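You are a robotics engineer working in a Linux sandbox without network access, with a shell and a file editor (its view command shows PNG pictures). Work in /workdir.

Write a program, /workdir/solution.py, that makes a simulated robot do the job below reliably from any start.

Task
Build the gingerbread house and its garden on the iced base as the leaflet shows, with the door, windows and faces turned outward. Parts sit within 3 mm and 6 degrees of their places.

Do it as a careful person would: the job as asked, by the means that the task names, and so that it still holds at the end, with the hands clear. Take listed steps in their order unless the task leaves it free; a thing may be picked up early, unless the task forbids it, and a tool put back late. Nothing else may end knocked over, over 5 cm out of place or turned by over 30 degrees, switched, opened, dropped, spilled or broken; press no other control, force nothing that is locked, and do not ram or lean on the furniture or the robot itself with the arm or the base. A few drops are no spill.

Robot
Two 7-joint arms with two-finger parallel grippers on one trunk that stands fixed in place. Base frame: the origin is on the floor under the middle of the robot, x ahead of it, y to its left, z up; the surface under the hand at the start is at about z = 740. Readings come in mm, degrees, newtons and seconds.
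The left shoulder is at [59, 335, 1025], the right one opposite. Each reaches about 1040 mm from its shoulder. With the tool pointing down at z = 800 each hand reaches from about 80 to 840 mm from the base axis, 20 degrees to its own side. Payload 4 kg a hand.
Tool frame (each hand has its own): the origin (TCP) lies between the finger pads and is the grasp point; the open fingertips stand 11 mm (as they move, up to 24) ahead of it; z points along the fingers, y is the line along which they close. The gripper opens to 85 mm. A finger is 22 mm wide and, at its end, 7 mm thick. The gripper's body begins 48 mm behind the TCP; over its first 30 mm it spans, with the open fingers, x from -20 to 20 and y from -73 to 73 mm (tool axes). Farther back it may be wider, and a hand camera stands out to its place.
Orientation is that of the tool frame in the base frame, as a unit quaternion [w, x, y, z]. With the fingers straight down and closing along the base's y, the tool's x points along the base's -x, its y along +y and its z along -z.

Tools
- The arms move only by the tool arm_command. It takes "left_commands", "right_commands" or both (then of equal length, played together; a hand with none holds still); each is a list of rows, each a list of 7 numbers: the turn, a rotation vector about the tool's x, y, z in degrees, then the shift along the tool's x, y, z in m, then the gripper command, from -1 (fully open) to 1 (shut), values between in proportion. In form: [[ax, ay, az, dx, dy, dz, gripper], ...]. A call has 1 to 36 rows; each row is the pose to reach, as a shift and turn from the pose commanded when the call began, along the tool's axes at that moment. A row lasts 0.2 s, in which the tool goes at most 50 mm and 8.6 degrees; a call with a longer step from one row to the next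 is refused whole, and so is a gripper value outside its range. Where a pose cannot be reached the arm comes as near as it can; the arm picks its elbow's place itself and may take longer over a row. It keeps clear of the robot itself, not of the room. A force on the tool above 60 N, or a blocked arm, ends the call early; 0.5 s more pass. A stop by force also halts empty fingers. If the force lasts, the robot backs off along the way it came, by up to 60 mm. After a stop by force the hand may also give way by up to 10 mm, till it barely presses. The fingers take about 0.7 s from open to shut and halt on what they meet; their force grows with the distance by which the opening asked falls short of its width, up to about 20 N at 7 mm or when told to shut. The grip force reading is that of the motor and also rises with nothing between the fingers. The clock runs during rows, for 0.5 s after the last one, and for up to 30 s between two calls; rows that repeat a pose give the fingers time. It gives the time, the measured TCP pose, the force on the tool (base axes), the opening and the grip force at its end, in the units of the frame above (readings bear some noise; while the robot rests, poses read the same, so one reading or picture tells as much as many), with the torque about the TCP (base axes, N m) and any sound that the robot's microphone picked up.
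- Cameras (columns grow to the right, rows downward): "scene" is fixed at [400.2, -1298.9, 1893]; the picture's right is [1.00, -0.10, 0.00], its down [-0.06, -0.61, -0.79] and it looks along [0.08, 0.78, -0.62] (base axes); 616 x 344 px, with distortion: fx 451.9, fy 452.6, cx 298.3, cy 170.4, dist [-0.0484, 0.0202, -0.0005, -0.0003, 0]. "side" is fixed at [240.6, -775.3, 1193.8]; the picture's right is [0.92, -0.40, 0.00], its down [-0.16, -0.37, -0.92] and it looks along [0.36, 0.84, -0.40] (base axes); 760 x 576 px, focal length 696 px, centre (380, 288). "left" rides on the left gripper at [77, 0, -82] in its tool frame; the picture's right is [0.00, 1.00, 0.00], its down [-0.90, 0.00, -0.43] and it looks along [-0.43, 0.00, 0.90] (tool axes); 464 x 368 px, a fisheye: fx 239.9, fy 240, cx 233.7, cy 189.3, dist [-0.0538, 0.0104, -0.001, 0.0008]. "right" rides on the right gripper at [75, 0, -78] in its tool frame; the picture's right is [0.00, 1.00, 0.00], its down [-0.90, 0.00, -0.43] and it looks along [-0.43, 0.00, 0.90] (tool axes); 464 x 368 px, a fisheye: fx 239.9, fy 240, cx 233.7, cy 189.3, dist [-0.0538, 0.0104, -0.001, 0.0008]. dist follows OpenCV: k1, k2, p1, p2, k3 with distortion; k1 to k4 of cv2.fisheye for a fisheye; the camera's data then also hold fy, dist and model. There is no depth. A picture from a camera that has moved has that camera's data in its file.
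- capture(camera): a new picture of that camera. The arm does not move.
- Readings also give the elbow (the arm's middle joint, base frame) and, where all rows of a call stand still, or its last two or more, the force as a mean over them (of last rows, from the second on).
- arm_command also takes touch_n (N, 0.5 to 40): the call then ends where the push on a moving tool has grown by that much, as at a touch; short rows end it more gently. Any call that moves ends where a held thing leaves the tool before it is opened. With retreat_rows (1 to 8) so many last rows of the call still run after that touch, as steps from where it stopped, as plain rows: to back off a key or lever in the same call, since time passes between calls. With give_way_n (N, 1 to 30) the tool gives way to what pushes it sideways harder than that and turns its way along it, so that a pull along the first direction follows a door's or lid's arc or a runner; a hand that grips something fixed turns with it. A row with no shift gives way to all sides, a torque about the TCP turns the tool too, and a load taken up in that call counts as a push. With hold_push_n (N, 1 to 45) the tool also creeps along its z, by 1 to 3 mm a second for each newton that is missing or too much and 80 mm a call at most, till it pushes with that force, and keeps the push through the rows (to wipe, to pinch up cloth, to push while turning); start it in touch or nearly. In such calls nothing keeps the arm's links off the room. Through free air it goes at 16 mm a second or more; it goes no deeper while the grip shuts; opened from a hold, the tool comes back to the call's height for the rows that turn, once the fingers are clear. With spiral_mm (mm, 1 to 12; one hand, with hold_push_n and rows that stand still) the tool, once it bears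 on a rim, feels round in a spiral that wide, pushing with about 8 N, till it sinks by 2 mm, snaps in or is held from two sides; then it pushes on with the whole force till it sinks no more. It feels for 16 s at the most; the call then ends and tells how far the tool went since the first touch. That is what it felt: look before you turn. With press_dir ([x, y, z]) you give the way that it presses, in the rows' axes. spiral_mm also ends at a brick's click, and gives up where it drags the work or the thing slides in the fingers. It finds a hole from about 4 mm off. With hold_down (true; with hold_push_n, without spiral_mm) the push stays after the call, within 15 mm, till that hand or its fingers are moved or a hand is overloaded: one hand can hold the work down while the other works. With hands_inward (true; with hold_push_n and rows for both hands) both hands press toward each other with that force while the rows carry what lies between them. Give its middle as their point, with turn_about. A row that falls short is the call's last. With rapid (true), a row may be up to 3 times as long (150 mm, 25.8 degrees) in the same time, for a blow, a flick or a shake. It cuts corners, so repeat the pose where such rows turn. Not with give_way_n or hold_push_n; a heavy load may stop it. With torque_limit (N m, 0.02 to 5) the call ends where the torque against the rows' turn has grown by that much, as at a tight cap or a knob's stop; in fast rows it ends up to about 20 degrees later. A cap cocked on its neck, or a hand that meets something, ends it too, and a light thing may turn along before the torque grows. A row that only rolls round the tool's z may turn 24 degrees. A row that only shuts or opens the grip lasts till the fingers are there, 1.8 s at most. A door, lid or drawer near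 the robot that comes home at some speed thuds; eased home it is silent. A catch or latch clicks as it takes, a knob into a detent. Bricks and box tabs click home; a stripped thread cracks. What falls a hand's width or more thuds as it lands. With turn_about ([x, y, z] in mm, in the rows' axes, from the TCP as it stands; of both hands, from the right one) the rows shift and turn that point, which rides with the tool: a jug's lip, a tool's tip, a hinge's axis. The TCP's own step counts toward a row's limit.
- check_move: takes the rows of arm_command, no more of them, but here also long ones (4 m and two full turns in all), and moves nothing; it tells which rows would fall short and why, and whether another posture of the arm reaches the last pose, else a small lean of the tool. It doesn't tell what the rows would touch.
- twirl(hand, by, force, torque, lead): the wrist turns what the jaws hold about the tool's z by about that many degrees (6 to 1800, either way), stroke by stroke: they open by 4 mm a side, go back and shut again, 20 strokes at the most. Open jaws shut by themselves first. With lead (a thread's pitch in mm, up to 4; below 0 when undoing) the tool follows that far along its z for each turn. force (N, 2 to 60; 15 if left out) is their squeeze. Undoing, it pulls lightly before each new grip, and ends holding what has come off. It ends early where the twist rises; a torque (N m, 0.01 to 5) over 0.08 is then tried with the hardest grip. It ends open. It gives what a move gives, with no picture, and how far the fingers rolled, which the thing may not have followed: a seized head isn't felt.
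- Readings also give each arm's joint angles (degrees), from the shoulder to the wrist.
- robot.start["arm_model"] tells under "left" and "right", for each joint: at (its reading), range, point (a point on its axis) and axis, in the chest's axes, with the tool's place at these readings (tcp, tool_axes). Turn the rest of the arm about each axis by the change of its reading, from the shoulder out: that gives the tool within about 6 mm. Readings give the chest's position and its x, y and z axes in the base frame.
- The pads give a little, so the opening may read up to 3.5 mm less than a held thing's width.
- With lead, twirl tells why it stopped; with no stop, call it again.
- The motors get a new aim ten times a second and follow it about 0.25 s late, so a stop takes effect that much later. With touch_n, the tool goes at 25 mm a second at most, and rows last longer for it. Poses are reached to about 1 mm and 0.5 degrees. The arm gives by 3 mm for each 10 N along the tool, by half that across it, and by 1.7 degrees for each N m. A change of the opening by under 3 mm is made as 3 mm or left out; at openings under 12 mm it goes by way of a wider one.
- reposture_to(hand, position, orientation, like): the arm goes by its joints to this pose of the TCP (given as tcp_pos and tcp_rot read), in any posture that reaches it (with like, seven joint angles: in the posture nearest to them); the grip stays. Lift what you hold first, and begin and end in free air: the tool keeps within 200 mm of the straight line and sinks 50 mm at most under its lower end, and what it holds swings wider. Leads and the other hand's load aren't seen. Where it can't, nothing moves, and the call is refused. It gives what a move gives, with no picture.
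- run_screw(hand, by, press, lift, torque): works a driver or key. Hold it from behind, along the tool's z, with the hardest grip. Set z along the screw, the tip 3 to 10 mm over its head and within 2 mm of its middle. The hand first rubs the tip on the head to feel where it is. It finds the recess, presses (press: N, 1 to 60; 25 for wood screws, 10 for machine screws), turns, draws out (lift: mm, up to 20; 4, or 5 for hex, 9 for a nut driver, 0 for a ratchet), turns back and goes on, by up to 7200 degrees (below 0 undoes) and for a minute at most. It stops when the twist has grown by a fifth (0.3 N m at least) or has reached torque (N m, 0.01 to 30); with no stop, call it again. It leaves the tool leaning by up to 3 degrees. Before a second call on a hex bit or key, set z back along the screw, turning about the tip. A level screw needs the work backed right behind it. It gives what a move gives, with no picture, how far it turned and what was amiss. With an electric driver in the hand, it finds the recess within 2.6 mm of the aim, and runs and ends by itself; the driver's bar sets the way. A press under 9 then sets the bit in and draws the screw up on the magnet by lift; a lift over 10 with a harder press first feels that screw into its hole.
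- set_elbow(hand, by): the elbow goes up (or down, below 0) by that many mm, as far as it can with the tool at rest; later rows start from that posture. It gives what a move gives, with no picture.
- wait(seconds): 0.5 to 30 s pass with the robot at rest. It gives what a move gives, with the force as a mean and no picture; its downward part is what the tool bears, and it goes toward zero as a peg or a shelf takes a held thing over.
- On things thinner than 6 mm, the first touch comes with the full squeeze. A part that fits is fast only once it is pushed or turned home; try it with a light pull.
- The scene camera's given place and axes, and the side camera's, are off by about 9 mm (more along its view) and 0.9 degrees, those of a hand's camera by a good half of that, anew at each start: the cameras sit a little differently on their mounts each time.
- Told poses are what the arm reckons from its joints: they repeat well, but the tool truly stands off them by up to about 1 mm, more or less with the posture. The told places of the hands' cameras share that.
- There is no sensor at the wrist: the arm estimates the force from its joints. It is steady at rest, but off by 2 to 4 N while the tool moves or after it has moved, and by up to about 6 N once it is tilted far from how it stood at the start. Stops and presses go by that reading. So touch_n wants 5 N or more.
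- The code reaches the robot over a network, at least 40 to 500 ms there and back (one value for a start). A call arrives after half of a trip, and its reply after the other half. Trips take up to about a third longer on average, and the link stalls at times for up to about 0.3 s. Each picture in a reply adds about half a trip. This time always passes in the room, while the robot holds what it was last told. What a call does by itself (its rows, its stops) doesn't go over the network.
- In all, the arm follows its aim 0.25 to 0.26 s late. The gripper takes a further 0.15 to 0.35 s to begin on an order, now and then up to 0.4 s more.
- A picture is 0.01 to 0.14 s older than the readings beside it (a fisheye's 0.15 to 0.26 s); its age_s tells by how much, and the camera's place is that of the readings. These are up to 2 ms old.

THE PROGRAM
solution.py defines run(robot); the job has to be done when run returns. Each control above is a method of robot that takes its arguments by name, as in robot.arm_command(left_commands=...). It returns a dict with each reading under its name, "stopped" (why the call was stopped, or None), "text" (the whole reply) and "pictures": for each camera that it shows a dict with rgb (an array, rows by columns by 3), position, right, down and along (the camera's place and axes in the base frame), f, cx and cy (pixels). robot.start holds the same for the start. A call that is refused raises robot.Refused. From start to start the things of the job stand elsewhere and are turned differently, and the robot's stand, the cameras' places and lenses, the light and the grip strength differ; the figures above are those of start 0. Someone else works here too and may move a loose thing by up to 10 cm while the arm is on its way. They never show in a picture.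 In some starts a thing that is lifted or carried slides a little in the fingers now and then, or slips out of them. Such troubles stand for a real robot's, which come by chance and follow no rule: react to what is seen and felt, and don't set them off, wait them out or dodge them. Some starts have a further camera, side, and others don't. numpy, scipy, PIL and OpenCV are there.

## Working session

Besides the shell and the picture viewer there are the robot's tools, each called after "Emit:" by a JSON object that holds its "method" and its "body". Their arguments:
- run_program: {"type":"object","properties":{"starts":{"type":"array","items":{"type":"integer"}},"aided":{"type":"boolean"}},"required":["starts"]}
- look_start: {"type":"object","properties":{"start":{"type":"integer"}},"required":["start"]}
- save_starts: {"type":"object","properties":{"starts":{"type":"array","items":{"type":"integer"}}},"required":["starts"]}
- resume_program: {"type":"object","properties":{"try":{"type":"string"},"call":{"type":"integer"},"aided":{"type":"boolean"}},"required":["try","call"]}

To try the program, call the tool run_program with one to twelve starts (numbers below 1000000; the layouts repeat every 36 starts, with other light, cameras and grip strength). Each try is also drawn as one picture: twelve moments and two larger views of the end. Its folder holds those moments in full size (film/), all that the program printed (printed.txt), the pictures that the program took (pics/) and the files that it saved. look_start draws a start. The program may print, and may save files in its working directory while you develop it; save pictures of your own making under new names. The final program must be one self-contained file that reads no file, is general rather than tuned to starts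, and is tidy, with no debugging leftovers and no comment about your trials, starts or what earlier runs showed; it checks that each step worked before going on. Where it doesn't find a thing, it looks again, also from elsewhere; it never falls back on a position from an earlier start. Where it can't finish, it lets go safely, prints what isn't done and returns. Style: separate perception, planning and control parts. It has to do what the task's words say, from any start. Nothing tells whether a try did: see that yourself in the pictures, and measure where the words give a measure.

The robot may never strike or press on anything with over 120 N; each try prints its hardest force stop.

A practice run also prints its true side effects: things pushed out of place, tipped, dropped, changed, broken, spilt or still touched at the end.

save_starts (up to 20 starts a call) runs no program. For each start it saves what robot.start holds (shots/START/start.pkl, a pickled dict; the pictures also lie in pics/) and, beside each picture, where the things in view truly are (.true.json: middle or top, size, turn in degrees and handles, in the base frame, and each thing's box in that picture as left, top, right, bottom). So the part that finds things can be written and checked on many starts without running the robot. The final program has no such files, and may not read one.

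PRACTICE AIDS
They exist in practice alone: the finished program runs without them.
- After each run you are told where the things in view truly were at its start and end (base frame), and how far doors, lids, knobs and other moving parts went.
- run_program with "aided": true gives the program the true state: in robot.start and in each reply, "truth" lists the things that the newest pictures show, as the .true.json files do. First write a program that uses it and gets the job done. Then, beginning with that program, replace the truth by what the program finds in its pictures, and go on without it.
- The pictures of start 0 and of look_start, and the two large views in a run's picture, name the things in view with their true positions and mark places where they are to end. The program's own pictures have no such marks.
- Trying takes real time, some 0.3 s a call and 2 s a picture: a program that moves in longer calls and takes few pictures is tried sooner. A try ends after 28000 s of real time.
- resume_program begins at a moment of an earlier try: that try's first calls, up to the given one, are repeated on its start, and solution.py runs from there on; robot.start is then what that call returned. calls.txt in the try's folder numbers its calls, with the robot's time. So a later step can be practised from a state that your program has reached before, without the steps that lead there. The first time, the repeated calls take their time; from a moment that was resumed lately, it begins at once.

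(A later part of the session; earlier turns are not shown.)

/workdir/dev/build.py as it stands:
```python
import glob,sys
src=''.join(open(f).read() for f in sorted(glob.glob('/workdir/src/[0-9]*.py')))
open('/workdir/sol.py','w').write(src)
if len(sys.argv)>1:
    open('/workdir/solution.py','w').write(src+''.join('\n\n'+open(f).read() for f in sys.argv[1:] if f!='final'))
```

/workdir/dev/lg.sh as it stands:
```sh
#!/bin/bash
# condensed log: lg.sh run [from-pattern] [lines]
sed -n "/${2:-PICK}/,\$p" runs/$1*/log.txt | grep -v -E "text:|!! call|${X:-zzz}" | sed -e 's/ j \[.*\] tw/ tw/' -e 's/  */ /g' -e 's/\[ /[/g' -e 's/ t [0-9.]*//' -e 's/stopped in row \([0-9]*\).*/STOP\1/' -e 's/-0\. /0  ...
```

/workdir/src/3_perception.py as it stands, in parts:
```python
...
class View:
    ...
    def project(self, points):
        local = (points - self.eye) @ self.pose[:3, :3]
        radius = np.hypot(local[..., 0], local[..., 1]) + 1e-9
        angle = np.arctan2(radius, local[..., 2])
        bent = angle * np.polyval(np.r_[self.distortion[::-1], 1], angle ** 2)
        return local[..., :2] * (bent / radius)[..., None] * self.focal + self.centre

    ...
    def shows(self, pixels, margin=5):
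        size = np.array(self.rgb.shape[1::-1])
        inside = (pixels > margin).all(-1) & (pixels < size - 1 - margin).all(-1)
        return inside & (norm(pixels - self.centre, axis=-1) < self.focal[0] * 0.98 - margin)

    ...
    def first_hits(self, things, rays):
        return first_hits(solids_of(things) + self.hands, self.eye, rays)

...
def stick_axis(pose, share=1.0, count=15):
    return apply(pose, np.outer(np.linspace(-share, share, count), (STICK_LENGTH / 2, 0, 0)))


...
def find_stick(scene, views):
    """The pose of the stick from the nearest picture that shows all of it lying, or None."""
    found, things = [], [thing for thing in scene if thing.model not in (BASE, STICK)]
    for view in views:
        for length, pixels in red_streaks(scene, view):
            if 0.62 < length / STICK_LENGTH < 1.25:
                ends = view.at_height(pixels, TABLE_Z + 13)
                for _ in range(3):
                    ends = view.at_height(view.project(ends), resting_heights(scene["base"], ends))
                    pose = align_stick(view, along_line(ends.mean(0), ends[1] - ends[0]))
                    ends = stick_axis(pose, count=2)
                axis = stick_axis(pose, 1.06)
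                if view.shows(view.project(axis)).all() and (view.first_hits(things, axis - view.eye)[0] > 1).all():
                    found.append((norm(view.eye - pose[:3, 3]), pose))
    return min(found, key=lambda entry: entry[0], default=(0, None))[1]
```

View /workdir/v/a.png

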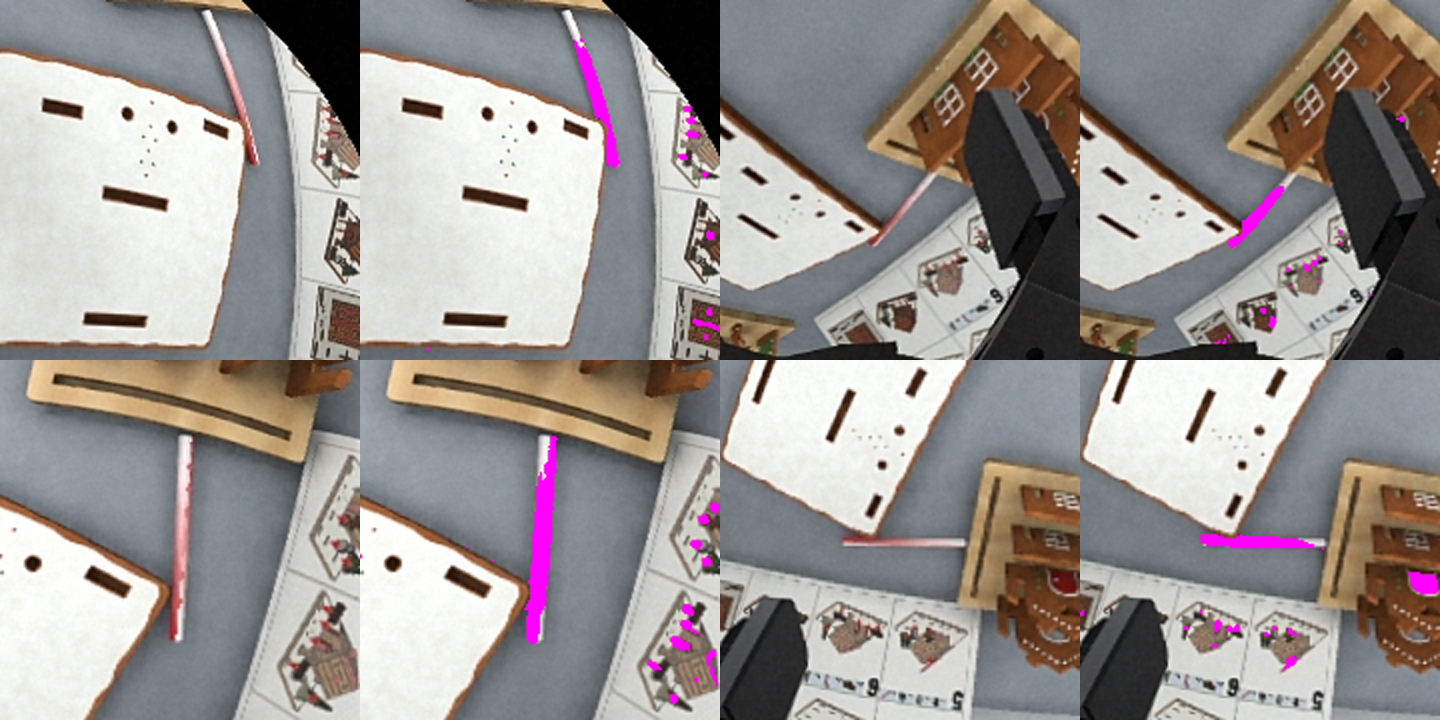

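```bash
cd /workdir && for s in 61 44; do sed -n '/PICK.*cane/,$p' runs/050_start$s/log.txt | grep -E "PICK|PUT|cane|grip" | sed -e 's/  */ /g' -e 's/\[ /[/g' -e 's/-0\. /0 /g' -e 's/0\. /0 /g'| cut -c1-130; done
```

```text
PICK front cane right call 293 cost 0.1 lean 0 hold [10.2 0 68.6 0 0 -90 ] cpu 103
 fit front cane 1 [-0.01 -0.01 -0.04 -0.1 0.77 0.6 ] 62/84
 grip 298 right 24.5 27.2 8.6
PUT left cane call 299
 fit front cane 1 [0.2 -0.13 0.03 0 0 0.07] 40/67
 measured True front cane true ndy cane [0.75 -0.34 0.98] dyaw -0.9 tilt 1
 stem [0.79 -0.52 -0.15 -0.6 -0.9 0 ] true ndy cane [0.39 -0.1 0.96] dyaw -0.9 tilt 1
 fit front cane 1 [0.44 -0.03 0.31 0.01 0.05 0 ] 41/64
 measured True front cane true ndy cane [-0.1 0.33 0.95] dyaw -0.9 tilt 1
 grip 305 right 35 35.7 0.1
 fit front cane 1 [0.15 0.08 -0.03 -0.68 4.94 -2.38] 73/95
 measured True front cane true ndy cane [-0.23 -0.08 0.79] dyaw 1.6 tilt 5
 DONE left cane est err [0.15 0.08 -0.03 -0.68 4.94 -2.38] true ndy cane [2.2 -0.14 -0.21] dyaw -0.8 tilt 5
PICK rear cane right call 308 cost 0.3 lean 0 hold [10.2 -2.41 67.02 9.42 9.42 -89.64] cpu 109
 fit rear cane 1 [0.03 -0.1 -0.03 0.21 0.32 0.61] 61/85
 grip 313 right 24.5 27.2 6.7
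 grip 315 right 35 34.7 0.1
PICK rear cane right call 316 cost 1.6 lean 0 hold [10.2 -6. 68.6 0 0 90 ] cpu 109
 fit rear cane 1 [0.03 0.04 -0.05 -0.25 1.4 -0.83] 60/76
 grip 322 right 24.5 27.2 5.7
PUT right cane call 323
 fit rear cane 1 [0.1 -0.07 0.03 0 0 0.1 ] 31/73
 measured True rear cane true ndy cane [0.36 0.01 -0.11] dyaw -5.5 tilt 1
 stem [0 0.79 0.01 0.9 0 0 ] true ndy cane [0.36 -0.37 -0.11] dyaw -5.5 tilt 1
 fit rear cane 1 [-0.03 0.04 0.51 -0.01 0 -0.01] 40/67
 measured True rear cane true ndy cane [0.54 -1.1 0.15] dyaw -5.6 tilt 2
 grip 330 right 35 35.7 0.1
 fit rear cane 1 [-0.16 -0.08 -0.05 1.08 4.82 -3.81] 69/96
 measured True rear cane true ndy cane [0.14 0.36 0.82] dyaw -3.0 tilt 5
 DONE right cane est err [-0.16 -0.08 -0.05 1.08 4.82 -3.81] true ndy cane [2.2 -0.99 -0.2 ] dyaw -6.8 tilt 5
PICK rear cane right call 312 cost 0.1 lean 0 hold [10.2 0 68.6 0 0 -90 ] cpu 82
 fit rear cane 1 [0.06 -0.03 -0.03 0.7 1.1 2. ] 62/80
 grip 317 right 24.5 27.4 9.1
PUT left cane call 318
 fit rear cane 1 [0.47 0.61 0.05 0 0 0.12] 39/72
 measured True rear cane true ndy cane [-0.84 -0.08 0.42] dyaw -1.6 tilt 1
 stem [-0.52 -0.26 0.11 -0.3 0.6 0 ] true ndy cane [-0.6 0.04 0.41] dyaw -1.6 tilt 1
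 fit rear cane 1 [-0.05 -0.06 0.41 0.01 -0.01 0 ] 37/60
 measured True rear cane true ndy cane [-0.5 0.14 0.28] dyaw -1.6 tilt 0
 grip 324 right 35 35.5 0.2
 fit rear cane 1 [-0.05 0.06 -0.05 -0.34 5.09 -6.59] 78/96
 measured True rear cane true ndy cane [-0.25 0.46 0.85] dyaw 5.1 tilt 5
 DONE left cane est err [-0.05 0.06 -0.05 -0.34 5.09 -6.59] true ndy cane [2.05 -0.62 -0.2 ] dyaw -1.5 tilt 5
PICK front cane right call 327 cost 0.0 lean 0 hold [10.2 0 68.6 0 0 -90 ] cpu 86
 fit front cane 1 [0.07 0 -0.04 -0.19 1.17 1.76] 63/83
 grip 332 right 24.5 27.4 7.8
 grip 334 right 35 35.5 0.0
PICK front cane right call 335 cost 1.6 lean 0 hold [10.2 -6. 68.6 0 0 90 ] cpu 86
 fit front cane 1 [0.07 0.04 -0.03 0.5 0.84 -1.03] 62/84
 grip 341 right 24.5 27.4 8.0
PUT right cane call 342
 fit front cane 1 [0.02 0.09 -0.06 0 0 0.09] 39/67
 measured True front cane true ndy cane [0.54 -0.69 0.11] dyaw -1.6 tilt 1
 stem [0.79 1.05 -0.14 1.2 -0.9 0.01] true ndy cane [0.17 -1.18 0.12] dyaw -1.6 tilt 1
 text: time_s: 723.8 | left_tcp_pos: [380.2, 620.1, 1090.5] | left_tcp_rot: [0.0, -0.602, 0.799, 0.001] | left_ft_force: [0.1, -0.
 fit front cane 1 [0.45 0.05 7.49 -0.01 0.06 0 ] 34/67
 measured True front cane true ndy cane [0.83 -1.34 -0.36] dyaw -2.7 tilt 4
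 fit front cane 1 [-3.63 -0.45 -0.04 0 0 0 ] 29/80
 measured False front cane true ndy cane [0.54 -1.42 3.59] dyaw -2.7 tilt 4
 stem [0 -1.05 0.01 -1.2 0 0 ] true ndy cane [0.54 -1. 3.57] dyaw -2.7 tilt 4
 fit front cane 1 [0.17 -0.02 6.46 0 0.02 0 ] 34/79
 measured True front cane true ndy cane [0.53 -1.02 0.18] dyaw -3.6 tilt 5
 fit front cane 1 [-3.28 -0.48 -0.04 0 0 0.01] 34/83
 measured True front cane true ndy cane [0.29 -4.15 2.57] dyaw -3.6 tilt 4
 stem [0.26 -3.14 0.05 -3.6 -0.3 -0.01] true ndy cane [0.18 -2.81 2.35] dyaw -3.6 tilt 4
 text: time_s: 739.9 | left_tcp_pos: [380.3, 620.1, 1090.5] | left_tcp_rot: [0.0, -0.602, 0.799, 0.001] | left_ft_force: [0.0, -0.
 fit front cane 1 [-0.38 0 1.36 0 -0.04 0 ] 31/84
 measured False front cane true ndy cane [0.71 -3.75 3.99] dyaw -4.2 tilt 2
 fit front cane 1 [-1.45 0.32 -0.05 0 0 -0.05] 37/84
 measured True front cane true ndy cane [0.67 -4.38 3.47] dyaw -4.7 tilt 2
 stem [0 -2.09 0.04 -2.4 0 0 ] true ndy cane [0.67 -3.53 3.3 ] dyaw -4.7 tilt 2
 text: time_s: 748.0 | left_tcp_pos: [380.3, 620.1, 1090.5] | left_tcp_rot: [0.0, -0.602, 0.799, 0.001] | left_ft_force: [-0.1, -0
 fit front cane 1 [0.02 -0.02 2.83 0 0.01 0 ] 36/83
 measured True front cane true ndy cane [1.13 -4.85 3.32] dyaw -4.9 tilt 1
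 fit front cane 1 [-0.22 0.11 0.02 0 0 0 ] 36/83
 measured True front cane true ndy cane [1.17 -4.68 3.31] dyaw -4.9 tilt 1
 stem [0.26 -1.57 -0.03 -1.8 -0.3 0 ] true ndy cane [1.06 -4.04 3.17] dyaw -4.9 tilt 1
 fit front cane 1 [-0.14 -0.03 -1.01 0 -0.01 0 ] 30/84
 measured False front cane true ndy cane [0.72 -3.52 3.04] dyaw -5.3 tilt 1
 grip 372 right 35 35.1 0.0
 fit front cane 1 [0.01 -0.15 -0.07 3.17 5.08 -4.78] 66/95
 measured True front cane true ndy cane [0.48 -0.59 1.02] dyaw -2.9 tilt 5
 DONE right cane est err [0.01 -0.15 -0.07 3.17 5.08 -4.78] true ndy cane [2.71 -3.21 -0.2 ] dyaw -7.5 tilt 5
```

```bash
cd /workdir && cat > /tmp/ed21.py <<'E'
from dev.ed import *
sub(3,'''                axis = stick_axis(pose, 1.06)
                if view.shows(view.project(axis)).all() and (view.first_hits(things, axis - view.eye)[0] > 1).all():
''','''                whole, middle = stick_axis(pose, 1.06), stick_axis(pose, 0.85)
                hits = np.r_[view.first_hits([], whole - view.eye)[0], view.first_hits(things, middle - view.eye)[0]]
                if view.shows(view.project(whole)).all() and (hits > 1).all():
''')
E
python /tmp/ed21.py; python dev/build.py;  W=150 X="fit front|look|measured|stem" dev/lg.sh 050_start44 "PUT right cane" 12;  python -m dev.t47 $(sed -n '/PUT right cane/,$p' runs/050_start44/log.txt | grep -B4 " stem " | grep -o "v[0-9][0-9][0-9]" | head -4| sed "s/v/050_start44:/") ; python -c "
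import cv2; im=cv2.imread('v/a.png'); cv2.imwrite('v/a.png',cv2.resize(im,None,fx=.7,fy=.7,interpolation=cv2.INTER_AREA))"
```

```text
PUT right cane call 342
 move 343 right [554.35 -68.51 844.77] err [0.13 1. 0.38 0.11 -0.08 -0.2 ] F [-1.1, -1.1, -1.0] w 27.4 8.3 tw 135 
 fit base 1 [-0.05 0.13 0 0 0 -0.01] 49/68
 move 345 right [554.78 -68.51 837.84] err [-0.23 0.35 -0.16 -0.16 0.13 -0.19] F [-1.5, -1.5, -0.6] w 27.4 8.4 tw 135 
 move 346 right [554.95 -67.31 825.82] err [-0.68 -0.88 -5.72 0.12 -0.16 -0.06] F [0.4, -1.3, -0.6] w 27.4 7.7 tw 136 STOP6
 move 348 right [555.97 -66.57 841.51] err [-0.21 -0.65 -1.01 0.08 0.08 0 ] F [-0.6, -2.0, -0.6] w 27.4 7.9 tw 135 
 move 349 right [554.76 -68.11 841.51] err [0.36 -0.01 -0.19 0.07 -0.12 -0.11] F [-0.2, -1.9, -0.7] w 27.4 7.5 tw 135 
 fit base 1 [-0.03 0.1 0 0 0 -0.01] 50/68
 move 351 right [554.76 -68.83 834.38] err [-0.27 -0.09 0.07 -0.28 -0.04 -0.11] F [-1.2, -0.7, -0.3] w 27.4 8.0 tw 134 
 move 352 right [555.03 -67.86 822.32] err [-1.64 -0.49 -4.2 -0.13 -0.28 -0.08] F [-1.0, -1.5, 5.4] w 27.4 7.6 tw 134 
 move 354 right [555.68 -66.26 836.51] err [2.02 -0.17 3.59 -0.07 0.24 0 ] F [-0.3, -1.1, -0.9] w 26.6 7.0 tw 134 
 move 355 right [554.74 -68.44 836.58] err [-0.35 0.3 -0.21 0.13 0.35 -0.1 ] F [-0.1, -1.2, -0.1] w 26.6 7.1 tw 135 
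050_start44 344 [ 0.02  0.09 -0.06  0.    0.    0.09] 38 72 [ 1.2  -0.9   0.01] true [-1.95  0.62 -0.19] 1 -1.6 1.6 0.531867265701294
050_start44 350 [-3.47 -0.48 -0.03  0.    0.   -0.02] 34 79 [-4.8   0.6   0.03] true [-1.84 -1.39  3.14] 4 -2.7 4.7 0.651125431060791
050_start44 356 [-3.3  -0.46 -0.03 -0.   -0.    0.01] 33 83 [-3.6  -0.3  -0.01] true [-1.92 -1.03  2.2 ] 4 -3.6 4.0 0.6552107334136963
050_start44 362 [-1.47  0.31 -0.05 -0.    0.   -0.05] 37 84 [-2.4 -0.   0. ] true [-1.45 -1.74  3.1 ] 2 -4.7 2.5 0.6228189468383789
```

View /workdir/v/a.png

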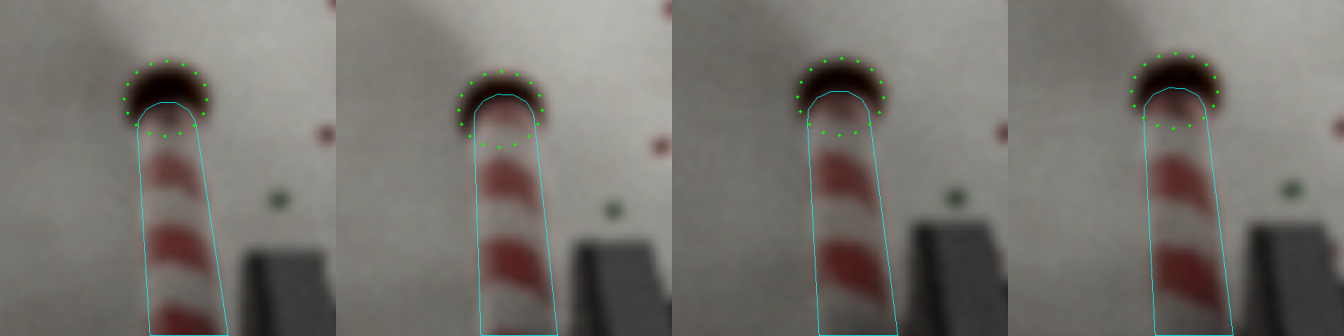

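```bash
cd /workdir && ls && wc -l src/* && cat src/1_geometry.py src/2_kit.py
```

```text
dev
log.txt
mont.py
pics
runs
shots
sol.py
solution.py
src
src_bak_ctx5
src_bak_ctx6
src_bak_ctx7
src_old1
src_old2
start0
tab.py
v
  279 src/1_geometry.py
  177 src/2_kit.py
  520 src/3_perception.py
  514 src/4_planning.py
  125 src/5_control.py
  389 src/6_job.py
 2004 total
"""Builds the gingerbread house and its garden on the iced base, as the leaflet shows.

Lengths are in mm, angles in degrees, poses are 4 x 4 matrices. The parts of this file:
geometry, the kit, perception, planning, control and the job itself.
"""
import contextlib
import functools
import itertools
import math

import cv2
import numpy as np
from scipy.spatial.transform import Rotation

# =====================================================================================
# Geometry
# =====================================================================================

UP = np.array([0.0, 0.0, 1.0])
inverse = np.linalg.inv
norm = np.linalg.norm


def unit(v):
    v = np.asarray(v, float)
    return v / np.maximum(norm(v, axis=-1, keepdims=True), 1e-9)


def dot(a, b):
    return (a * b).sum(-1)


def make_pose(rotation, position):
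    pose = np.eye(4)
    pose[:3, :3], pose[:3, 3] = rotation, position
    return pose


def frame(x=0.0, y=0.0, z=0.0, rx=0.0, ry=0.0, rz=0.0):
    """A pose from turns about the fixed x, y and z axes, followed by a shift."""
    (cx, sx), (cy, sy), (cz, sz) = ((math.cos(math.radians(a)), math.sin(math.radians(a))) for a in (rx, ry, rz))
    return np.array([[cz * cy, cz * sy * sx - sz * cx, cz * sy * cx + sz * sx, x],
                     [sz * cy, sz * sy * sx + cz * cx, sz * sy * cx - cz * sx, y],
                     [-sy, cy * sx, cy * cx, z], [0.0, 0.0, 0.0, 1.0]])


def from_step(step):
    """A pose from six numbers: a shift and a rotation vector."""
    return make_pose(Rotation.from_rotvec(step[3:], degrees=True).as_matrix(), step[:3])


def to_step(pose):
    return np.r_[pose[:3, 3], Rotation.from_matrix(pose[:3, :3]).as_rotvec(degrees=True)]


def apply(pose, points):
    return np.asarray(points, float) @ pose[:3, :3].T + pose[:3, 3]


def shifted(pose, shift):
    return make_pose(pose[:3, :3], pose[:3, 3] + shift)


def turned(pose, rotation_vector, point):
    """The pose after a turn about an axis through a point, both in the outer frame."""
    turn = Rotation.from_rotvec(rotation_vector, degrees=True).as_matrix()
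    return make_pose(turn, point - turn @ point) @ pose


def spun(pose, angle):
    return turned(pose, UP * angle, pose[:3, 3])


def gap(a, b):
    """The distance and the angle between two poses."""
    step = to_step(inverse(a) @ b)
    return norm(step[:3]), norm(step[3:])


def even_steps(poses, shift, turn):
    """Poses along a path, its first left out, each at most a shift and a turn from the one before."""
    steps = [to_step(inverse(a) @ b) for a, b in zip(poses, poses[1:])]
    done = np.cumsum([0] + [max(norm(step[:3]) / shift, norm(step[3:]) / turn, 1e-6) for step in steps])
    stations = np.interp(np.linspace(0, done[-1], math.ceil(done[-1]) + 1)[1:-1], done, range(len(done)))
    return [poses[int(s)] @ from_step(steps[int(s)] * (s % 1)) for s in stations] + poses[-1:]


def heading(pose):
    return math.degrees(math.atan2(pose[1, 0], pose[0, 0]))


def slant(pose):
    return math.degrees(math.acos(min(1.0, pose[2, 2])))


def level(pose):
    return frame(*pose[:3, 3], rz=heading(pose))


def direction(angle):
    return np.array([math.cos(math.radians(angle)), math.sin(math.radians(angle)), 0.0])


def along_line(point, line):
    """The pose at a point whose x runs along a line and whose y is level."""
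    y = unit(np.cross(UP, line))
    return make_pose(np.c_[unit(line), y, np.cross(unit(line), y)], point)


def smooth(share):
    share = min(max(share, 0.0), 1.0)
    return share * share * (3 - 2 * share)


def arc(x, y, radius, start, stop, count):
    return [(x, y) + radius * direction(a)[:2] for a in np.linspace(start, stop, count)]


def circle(x, y, radius, count=16):
    return arc(x, y, radius, 0, 360, count + 1)[:-1]


def rectangle(x, y, width, depth):
    return [(x + i * width / 2, y + j * depth / 2) for i, j in ((-1, -1), (1, -1), (1, 1), (-1, 1))]


def mirrored(half):
    """A whole outline from its right half, which runs from the bottom to the top."""
    return list(half) + [(-x, y) for x, y in reversed(half) if abs(x) > 1e-6]


def spread(length, spacing):
    """Evenly spaced fractions of a length, clear of both ends."""
    count = max(1, round(length / spacing))
    return (np.arange(count) + 0.5) / count


# Colour classes, as bits
BROWN, TAN, GREY, WHITE, RED, GREEN, DARK = (1 << k for k in range(7))
PALE = GREY | WHITE
ANY = BROWN | TAN | PALE | RED | GREEN

# Kinds of feature: the outline against the background, an edge on a face, a thin line on a face
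OUTLINE, EDGE, LINE = range(3)


class Features:
    """Points on a model where a picture shows a change of colour.

    Each has five vectors (point, tangent, outward direction, the normals of the two faces that
    meet there) and three numbers (kind, colours inside, colours outside).
    """

    def __init__(self, vectors=(), codes=()):
        self.vectors = np.array(vectors, float).reshape(-1, 5, 3)
        self.codes = np.array(codes, int).reshape(-1, 3)

    def __add__(self, other):
        return Features(np.r_[self.vectors, other.vectors], np.r_[self.codes, other.codes])

    def __getitem__(self, chosen):
        return Features(self.vectors[chosen], self.codes[chosen])

    def __len__(self):
        return len(self.codes)

    def moved(self, pose):
        vectors = self.vectors @ pose[:3, :3].T
        vectors[:, 0] += pose[:3, 3]
        return Features(vectors, self.codes)


def marks(points, height, kind, inside, outside, closed=False, spacing=4.0):
    """Features along a line on a face that looks along z; its inside lies on the left."""
    points = [np.array([x, y, height]) for x, y in points]
    vectors = []
    for a, b in zip(points, points[1:] + points[:1] * closed):
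        tangent = unit(b - a)
        vectors += [(a + (b - a) * f, tangent, np.cross(tangent, UP), UP, UP) for f in spread(norm(b - a), spacing)]
    return Features(vectors, [(kind, inside, outside)] * len(vectors))


class Prism:
    """A counter-clockwise polygon drawn out along its z, set into a model by a pose."""

    def __init__(self, outline, low, high, colour, place=np.eye(4)):
        self.corners = np.array(outline, float)
        self.sides = np.roll(self.corners, -1, axis=0) - self.corners
        self.low, self.high, self.colour, self.place = low, high, colour, place
        self.bounds = np.array([np.r_[self.corners.min(0), low], np.r_[self.corners.max(0), high]])

    def features(self, spacing, outside, caps=True):
        vectors = []
        tangents = unit(np.c_[self.sides, np.zeros(len(self.sides))])
        normals = np.cross(tangents, UP)
        for k, (corner, side) in enumerate(zip(self.corners, self.sides)):
            for z, cap in ((self.low, -UP), (self.high, UP)) * caps:
                vectors += [(np.r_[corner + side * f, z], tangents[k], normals[k] + cap, normals[k], cap)
                            for f in spread(norm(side), spacing)]
            if np.cross(tangents[k - 1], tangents[k])[2] > 0.01:
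                length = self.high - self.low
                vectors += [(np.r_[corner, self.low + length * f], UP, normals[k - 1] + normals[k],
                             normals[k - 1], normals[k]) for f in spread(length, min(spacing, length / 3))]
        return Features(vectors, [(OUTLINE, self.colour, outside)] * len(vectors)).moved(self.place)

    def cloud(self):
        """Points on the surface, for collision checks."""
        contour = self.corners.astype(np.float32)
        flat = [c + s * f for c, s in zip(self.corners, self.sides) for f in np.arange(0, 1, 1 / math.ceil(norm(s) / 8))]
        grid = itertools.product(*(np.arange(a + 7, b, 14.0) for a, b in self.bounds.T[:2]))
        flat += [p for p in grid if cv2.pointPolygonTest(contour, p, False) > 0]
        heights = np.linspace(self.low, self.high, 2 + int((self.high - self.low) / 19))
        return apply(self.place, [(x, y, z) for x, y in flat for z in heights])

    def entry(self, pose, origin, rays):
        """How many ray lengths from the origin each ray enters the prism (infinite for a miss)."""
        back = inverse(pose @ self.place)
        start, rays = apply(back, origin), rays @ back[:3, :3].T + 1e-9
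        limits = (self.bounds[:, None] - start) / rays
        first, last = limits.min(0), limits.max(0)
        near = (first.max(1) < last.min(1)) & (last.min(1) > 0)
        result = np.full(len(rays), np.inf)
        if near.any():
            ray, first, last = rays[near, None], first[near, 2:], last[near, 2:]
            to = self.corners - start[:2]
            cross = ray[..., 0] * self.sides[:, 1] - ray[..., 1] * self.sides[:, 0] + 1e-15
            at = (to[:, 0] * self.sides[:, 1] - to[:, 1] * self.sides[:, 0]) / cross
            along = (to[:, 0] * ray[..., 1] - to[:, 1] * ray[..., 0]) / cross
            crossed = (along >= 0) & (along < 1) & (at > first)
            through_side = np.where(crossed & (at < last), at, np.inf).min(1)
            result[near] = np.where(crossed.sum(1) % 2 == 1, first[:, 0], through_side)
        return result


def first_hits(solids, origin, rays):
    """Where each ray first meets one of the solids (pairs of a prism and a pose), and its colour (0 for a miss)."""
    entries = np.array([solid.entry(pose, origin, rays) for solid, pose in solids])
    colours = np.array([solid.colour for solid, _ in solids])
    return entries.min(0), colours[entries.argmin(0)] * np.isfinite(entries.min(0))


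def solids_of(things):
    return [(solid, thing.pose) for thing in things for solid in thing.model.solids]


def margin(model, pose, cloud):
    """The level distance of points from the outline of a thing; below 0 where they lie inside it."""
    beyond = np.abs(apply(inverse(level(pose)), cloud) - model.middle)[:, :2] - np.ptp(model.bounds, axis=0)[:2] / 2
    return (norm(np.maximum(beyond, 0), axis=1) + np.minimum(beyond.max(1), 0)).min()


class Model:
    """The shape and the look of one kind of thing."""

    def __init__(self, solids, features):
        self.solids, self.features = solids, features
        self.cloud = np.vstack([solid.cloud() for solid in solids])
        self.bounds = np.array([self.cloud.min(0), self.cloud.max(0)])
        self.middle = self.bounds.mean(0)


class Thing:
    """A thing in the room. It moves with its parent: a rack, the base or a hand."""

    def __init__(self, name, model, local, parent=None):
        self.name, self.model, self.local, self.parent = name, model, local, parent

    @property
    def pose(self):
        return self.local if self.parent is None else self.parent.pose @ self.local

    def put(self, pose, parent):
        self.parent = parent
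        self.local = pose if parent is None else inverse(parent.pose) @ pose

    def correct(self, change):
        self.put(change @ self.pose, self.parent)


# =====================================================================================
# The kit and the gripper
# =====================================================================================

TABLE_Z = 740.0
BASE_SIZE, RACK_SIZE, ROOF_SIZE = (300.0, 220.0, 16.0), (200.0, 190.0, 18.0), (104.0, 160.0, 7.0)
LEAFLET_FOOT = (380.0, 50.0, 0.0)
STICK_LENGTH, STICK_RADIUS = 150.0, 5.0
TAB_DEPTH = 12.0
APEX, PITCH = 121.6, 40.0
HOOK = (10.0, 0.0, 50.0)    # the centre of a cane's bend
STANDING = frame(rx=90)     # a standing cookie: x across, z up, its iced face toward -y


def tab(half):
    return [(half - 1.5, -TAB_DEPTH), (half, 1.5 - TAB_DEPTH), (half, 0)]


def on_slope(down, out):
    c, s = direction(PITCH)[:2]
    return down * c + out * s, APEX - down * s + out * c


def cookie(half_outline, icing=Features(), colour=BROWN):
    plate = Prism(mirrored(half_outline), -3.5, 3.5, colour, STANDING)
    return Model([plate], plate.features(3.0, ANY & ~colour & ~RED) + icing.moved(STANDING))


def piping(lines, height):
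    return sum((marks(line, height, LINE, PALE, BROWN) for line in lines), Features())


def slab(size, colour):
    """A board with rounded corners and its origin in the middle of its top."""
    x, y, radius = size[0] / 2 - 5, size[1] / 2 - 5, 5
    return Prism(mirrored(arc(x, -y, radius, -90, 0, 3) + arc(x, y, radius, 0, 90, 3)), -size[2], 0, colour)


def rod(start, end, radius, colour):
    axis = unit(np.subtract(end, start))
    side = unit(np.cross([0.3, 1.0, 0.1], axis))
    place = make_pose(np.c_[side, np.cross(axis, side), axis], start)
    return Prism(circle(0, 0, radius, 12), 0, norm(np.subtract(end, start)), colour, place)


def make_base():
    """The base, and a model of its slots alone."""
    slots = [(HOUSE_X, y, 63.4) for y in GABLE_Y] + [(x, y, 31.2) for x, y in GARDEN_SLOTS.values()]
    outlines = [rectangle(x, y, length, 10.3) for x, y, length in slots]
    outlines += [circle(x, CANE_Y, 5.55, 12) for x in CANE_X]
    cake, icing = slab(BASE_SIZE, BROWN), Prism(rectangle(0, 0, BASE_SIZE[0] - 20, BASE_SIZE[1] - 20), -1, 0.05, WHITE)
    mouths = [Prism(rectangle(x, y, length + 3, 13), 0, 0.1, BROWN) for x, y, length in slots]
    rim, edges = cake.features(7.0, PALE), sum((marks(o, 0, EDGE, BROWN, PALE, True, 3.5) for o in outlines), Features())
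    return Model([cake, icing] + mouths, edges + rim[rim.vectors[:, 0, 2] < -1]), Model([icing], edges)


def make_leaflet():
    """It leans back toward +y. The origin is the middle of the strip of table under its foot."""
    width, depth = LEAFLET_FOOT[:2]
    sheet = Prism(rectangle(0, 150, width, 300), -0.2, 0, WHITE, frame(y=-depth / 2, rx=58.5))
    foot = marks([(-width / 2, 110), (-width / 2, 0), (width / 2, 0), (width / 2, 110)], 0, EDGE, PALE, GREY, spacing=5.0)
    return Model([sheet], foot.moved(sheet.place))


def make_rack():
    board = slab(RACK_SIZE, TAN)
    return Model([board], board.features(7.0, PALE))


def make_roof():
    """Origin under the knob; x runs from the ridge to the eave and y along the ridge."""
    plate = Prism(rectangle(0, 0, *ROOF_SIZE[:2]), 0, 7, BROWN)
    knob = Prism(circle(0, 0, 9.6), 7, 24, RED)
    rows = {-46: range(-7, 8, 2), -26: (-2, 0, 2), -6: (-7, -5, -3, 3, 5, 7), 16.5: range(-6, 7, 2), 38: range(-7, 8, 2)}
    scallops = [arc(x, 9.5 * k, 9.5, -60, 60, 4) for x, places in rows.items() for k in places]
    holes = [marks(rectangle(-21, y, 20.2, 9.2), 7, EDGE, PALE, BROWN, True) for y in (-50, 50)]
    features = plate.features(6.0, PALE | TAN) + knob.features(6.0, BROWN, False) + piping(scallops, 7.6)
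    return Model([plate, knob], sum(holes, features))


def make_cane():
    """Origin where the stem enters its hole; the hook points along x. Only the hook's stripes are always alike."""
    path = [(x, 0, z) for x, z in [(0, -TAB_DEPTH), (0, HOOK[2])] + arc(HOOK[0], HOOK[2], 10.7, 160, -20, 10)]
    colours = [RED | PALE] + [RED, RED, PALE, PALE] * 3
    rods, features = [rod(a, b, 3.9, colour) for a, b, colour in zip(path, path[1:], colours)], Features()
    for piece in rods[1:]:
        features += piece.features(1.5, ~RED if piece.colour == RED else BROWN | TAN, False)
    for k, angle in enumerate(range(140, 0, -40)):
        joint = frame(*HOOK, ry=-angle) @ frame(10.7)
        features += Features([(3.9 * d, np.cross(UP, d), UP * (-1) ** (k + 1), d, d) for d in map(direction, range(0, 360, 15))],
                             [(EDGE, RED, PALE | DARK)] * 24).moved(joint)
    return Model(rods, features)


def make_stick():
    """Origin in its middle; it lies along x."""
    body = rod((-STICK_LENGTH / 2, 0, 0), (STICK_LENGTH / 2, 0, 0), STICK_RADIUS, RED | PALE)
    return Model([body], body.features(4.0, BROWN))


# Where the parts go, in the frame of the base, whose garden lies toward -y
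HOUSE_X, GABLE_Y = -30.0, (-15.0, 85.0)
CANE_X, CANE_Y = (-58.0, -14.0), -80.0
GARDEN_SLOTS = {"gingerbread man": (40.0, -72.0), "snowman": (105.0, -35.0), "forked tree": (105.0, 50.0),
                "left fence": (-108.0, -92.0), "right fence": (108.0, -92.0)}

GABLE_OUTLINE = (tab(30) + [(66, 0), (66, 66.2), (55.7, 74.8), (54.35, 72), (54.35, 36), (45.65, 36), (45.65, 72),
                            (44.2, 76), (44.2, 84.5)]
                 + [on_slope(*p) for p in ((40, 0), (40, 9), (38, 12), (24, 12), (22, 9), (22, 0), (0, 0))])
TREE_SIDE = [(33, 0), (33, 13), (17.5, 35), (26, 35), (13.5, 57), (20.5, 57)]
WINDOW_BARS = [line for s in (-1, 1) for k in (-1, 0, 1)
               for line in ([(21 * s + 12 * k, 22), (21 * s + 12 * k, 46)], [(11 * s, 34 + 14 * k), (31 * s, 34 + 14 * k)])]
FENCE_BARS = [[(x, 4), (x, 26)] for x in (-25.5, -8.5, 8.5, 25.5)] + [[(-29, z), (29, z)] for z in (9.5, 19.5)]

BASE, SLOTS = make_base()
LEAFLET = make_leaflet()
RACK = make_rack()
ROOF = make_roof()
CANE = make_cane()
STICK = make_stick()
DOOR_GABLE = cookie(GABLE_OUTLINE, marks([(15, 7)] + arc(0, 35.5, 15, 0, 180, 9) + [(-15, 7)], 4, EDGE, RED, ANY & ~RED))
WINDOW_GABLE = cookie(GABLE_OUTLINE)
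WALL = cookie([(43.7, 0), (45.65, 3), (45.65, 38), (54.35, 38), (54.35, 3), (56.3, 0), (68, 0), (68, 74)],
              piping(WINDOW_BARS, 4))
FENCE = cookie(tab(14) + [(34, 0), (34, 25.5), (25.5, 35), (17, 25.5), (8.5, 35), (0, 25.5)], piping(FENCE_BARS, 4))
MAN = cookie(tab(14) + [(17.3, 6), (16, 11), (10.7, 19.5), (10.7, 34)] + arc(19, 40, 6, -90, 90, 5)
             + arc(0, 57, 12, -66, 90, 7))
SNOWMAN = cookie(tab(14) + arc(0, 17, 20, -45, 66, 7) + arc(0, 46, 13, -45, 90, 6),
                 marks(arc(0, 17, 18.3, -45, 225, 16), 3.8, EDGE, PALE, BROWN | TAN))
FORKED_TREE = cookie(tab(14) + TREE_SIDE + [(10.5, 76), (5.8, 76), (4.35, 73), (4.35, 40)], colour=BROWN | GREEN)
POINTED_TREE = cookie([(0, 42), (4.35, 42), (4.35, 3), (5.8, 0)] + TREE_SIDE + [(0, 96)], colour=BROWN | GREEN)

# What stands in each rack: name, model and pose in the rack's frame, whose front lies toward -y
RACK_CONTENTS = {
    "wall rack": [("window gable", WINDOW_GABLE, frame(-12.5, 72)), ("door gable", DOOR_GABLE, frame(-12.5, 24)),
                  ("rear wall", WALL, frame(-12.5, -24, -TAB_DEPTH)), ("front wall", WALL, frame(-12.5, -72, -TAB_DEPTH))],
    "garden rack": [("forked tree", FORKED_TREE, frame(-52, 65)), ("pointed tree", POINTED_TREE, frame(52, 65, -TAB_DEPTH)),
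                    ("gingerbread man", MAN, frame(-70, 0)), ("snowman", SNOWMAN, frame(4, 0)),
                    ("first fence", FENCE, frame(-52, -65)), ("second fence", FENCE, frame(52, -65)),
                    ("front cane", CANE, frame(72.6, -20, ry=5.5)), ("rear cane", CANE, frame(72.6, 20, ry=5.5))]}


def on_table(model, pose):
    """The pose in which a thing rests level on the table there."""
    return frame(*pose[:2, 3], TABLE_Z - model.bounds[0, 2], rz=heading(pose))


CAMERA = np.array([76.0, 0.0, -80.0])       # in the tool frame


def fingertip(opening):
    """How far the fingertips stand ahead of the TCP."""
    return math.sqrt(57.0 ** 2 - (opening / 2 - 5) ** 2) - 32.6


def finger_boxes(opening):
    """Boxes (lowest and highest corner, in the tool frame) around the fingers and their links."""
    h, t = opening / 2, fingertip(opening)
    finger = [(11, h, h + 7.5, t - 38, t), (11, h, h + 14, t - 43, t - 6), (14, h, min(h + 33, 74), t - 54, t - 42),
              (17, min(h, 15), min(h + 46, 74), t - 70, t - 54)]
    boxes = [((-x, a, z0), (x, b, z1)) for x, y0, y1, z0, z1 in finger for a, b in ((y0, y1), (-y1, -y0))]
    span = 66 + opening / 10
    return np.array(boxes + [((-20, -span, -88), (20, span, -46))])


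def hand_boxes(opening):
    """The fingers, the gripper's body, the cameras and the wrist."""
    rest = [((-57, -45, -190), (39, 45, -78)), ((39, -18, -125), (101, 18, -79)),
            ((39, -48, -190), (86, 48, -120)), ((-48, -48, -360), (48, 48, -190))]
    return np.r_[finger_boxes(opening), rest]


@functools.cache
def hand_model(opening):
    return Model([Prism(rectangle(*(a + b)[:2] / 2, *(b - a)[:2]), a[2], b[2], DARK) for a, b in hand_boxes(opening)], Features())
```

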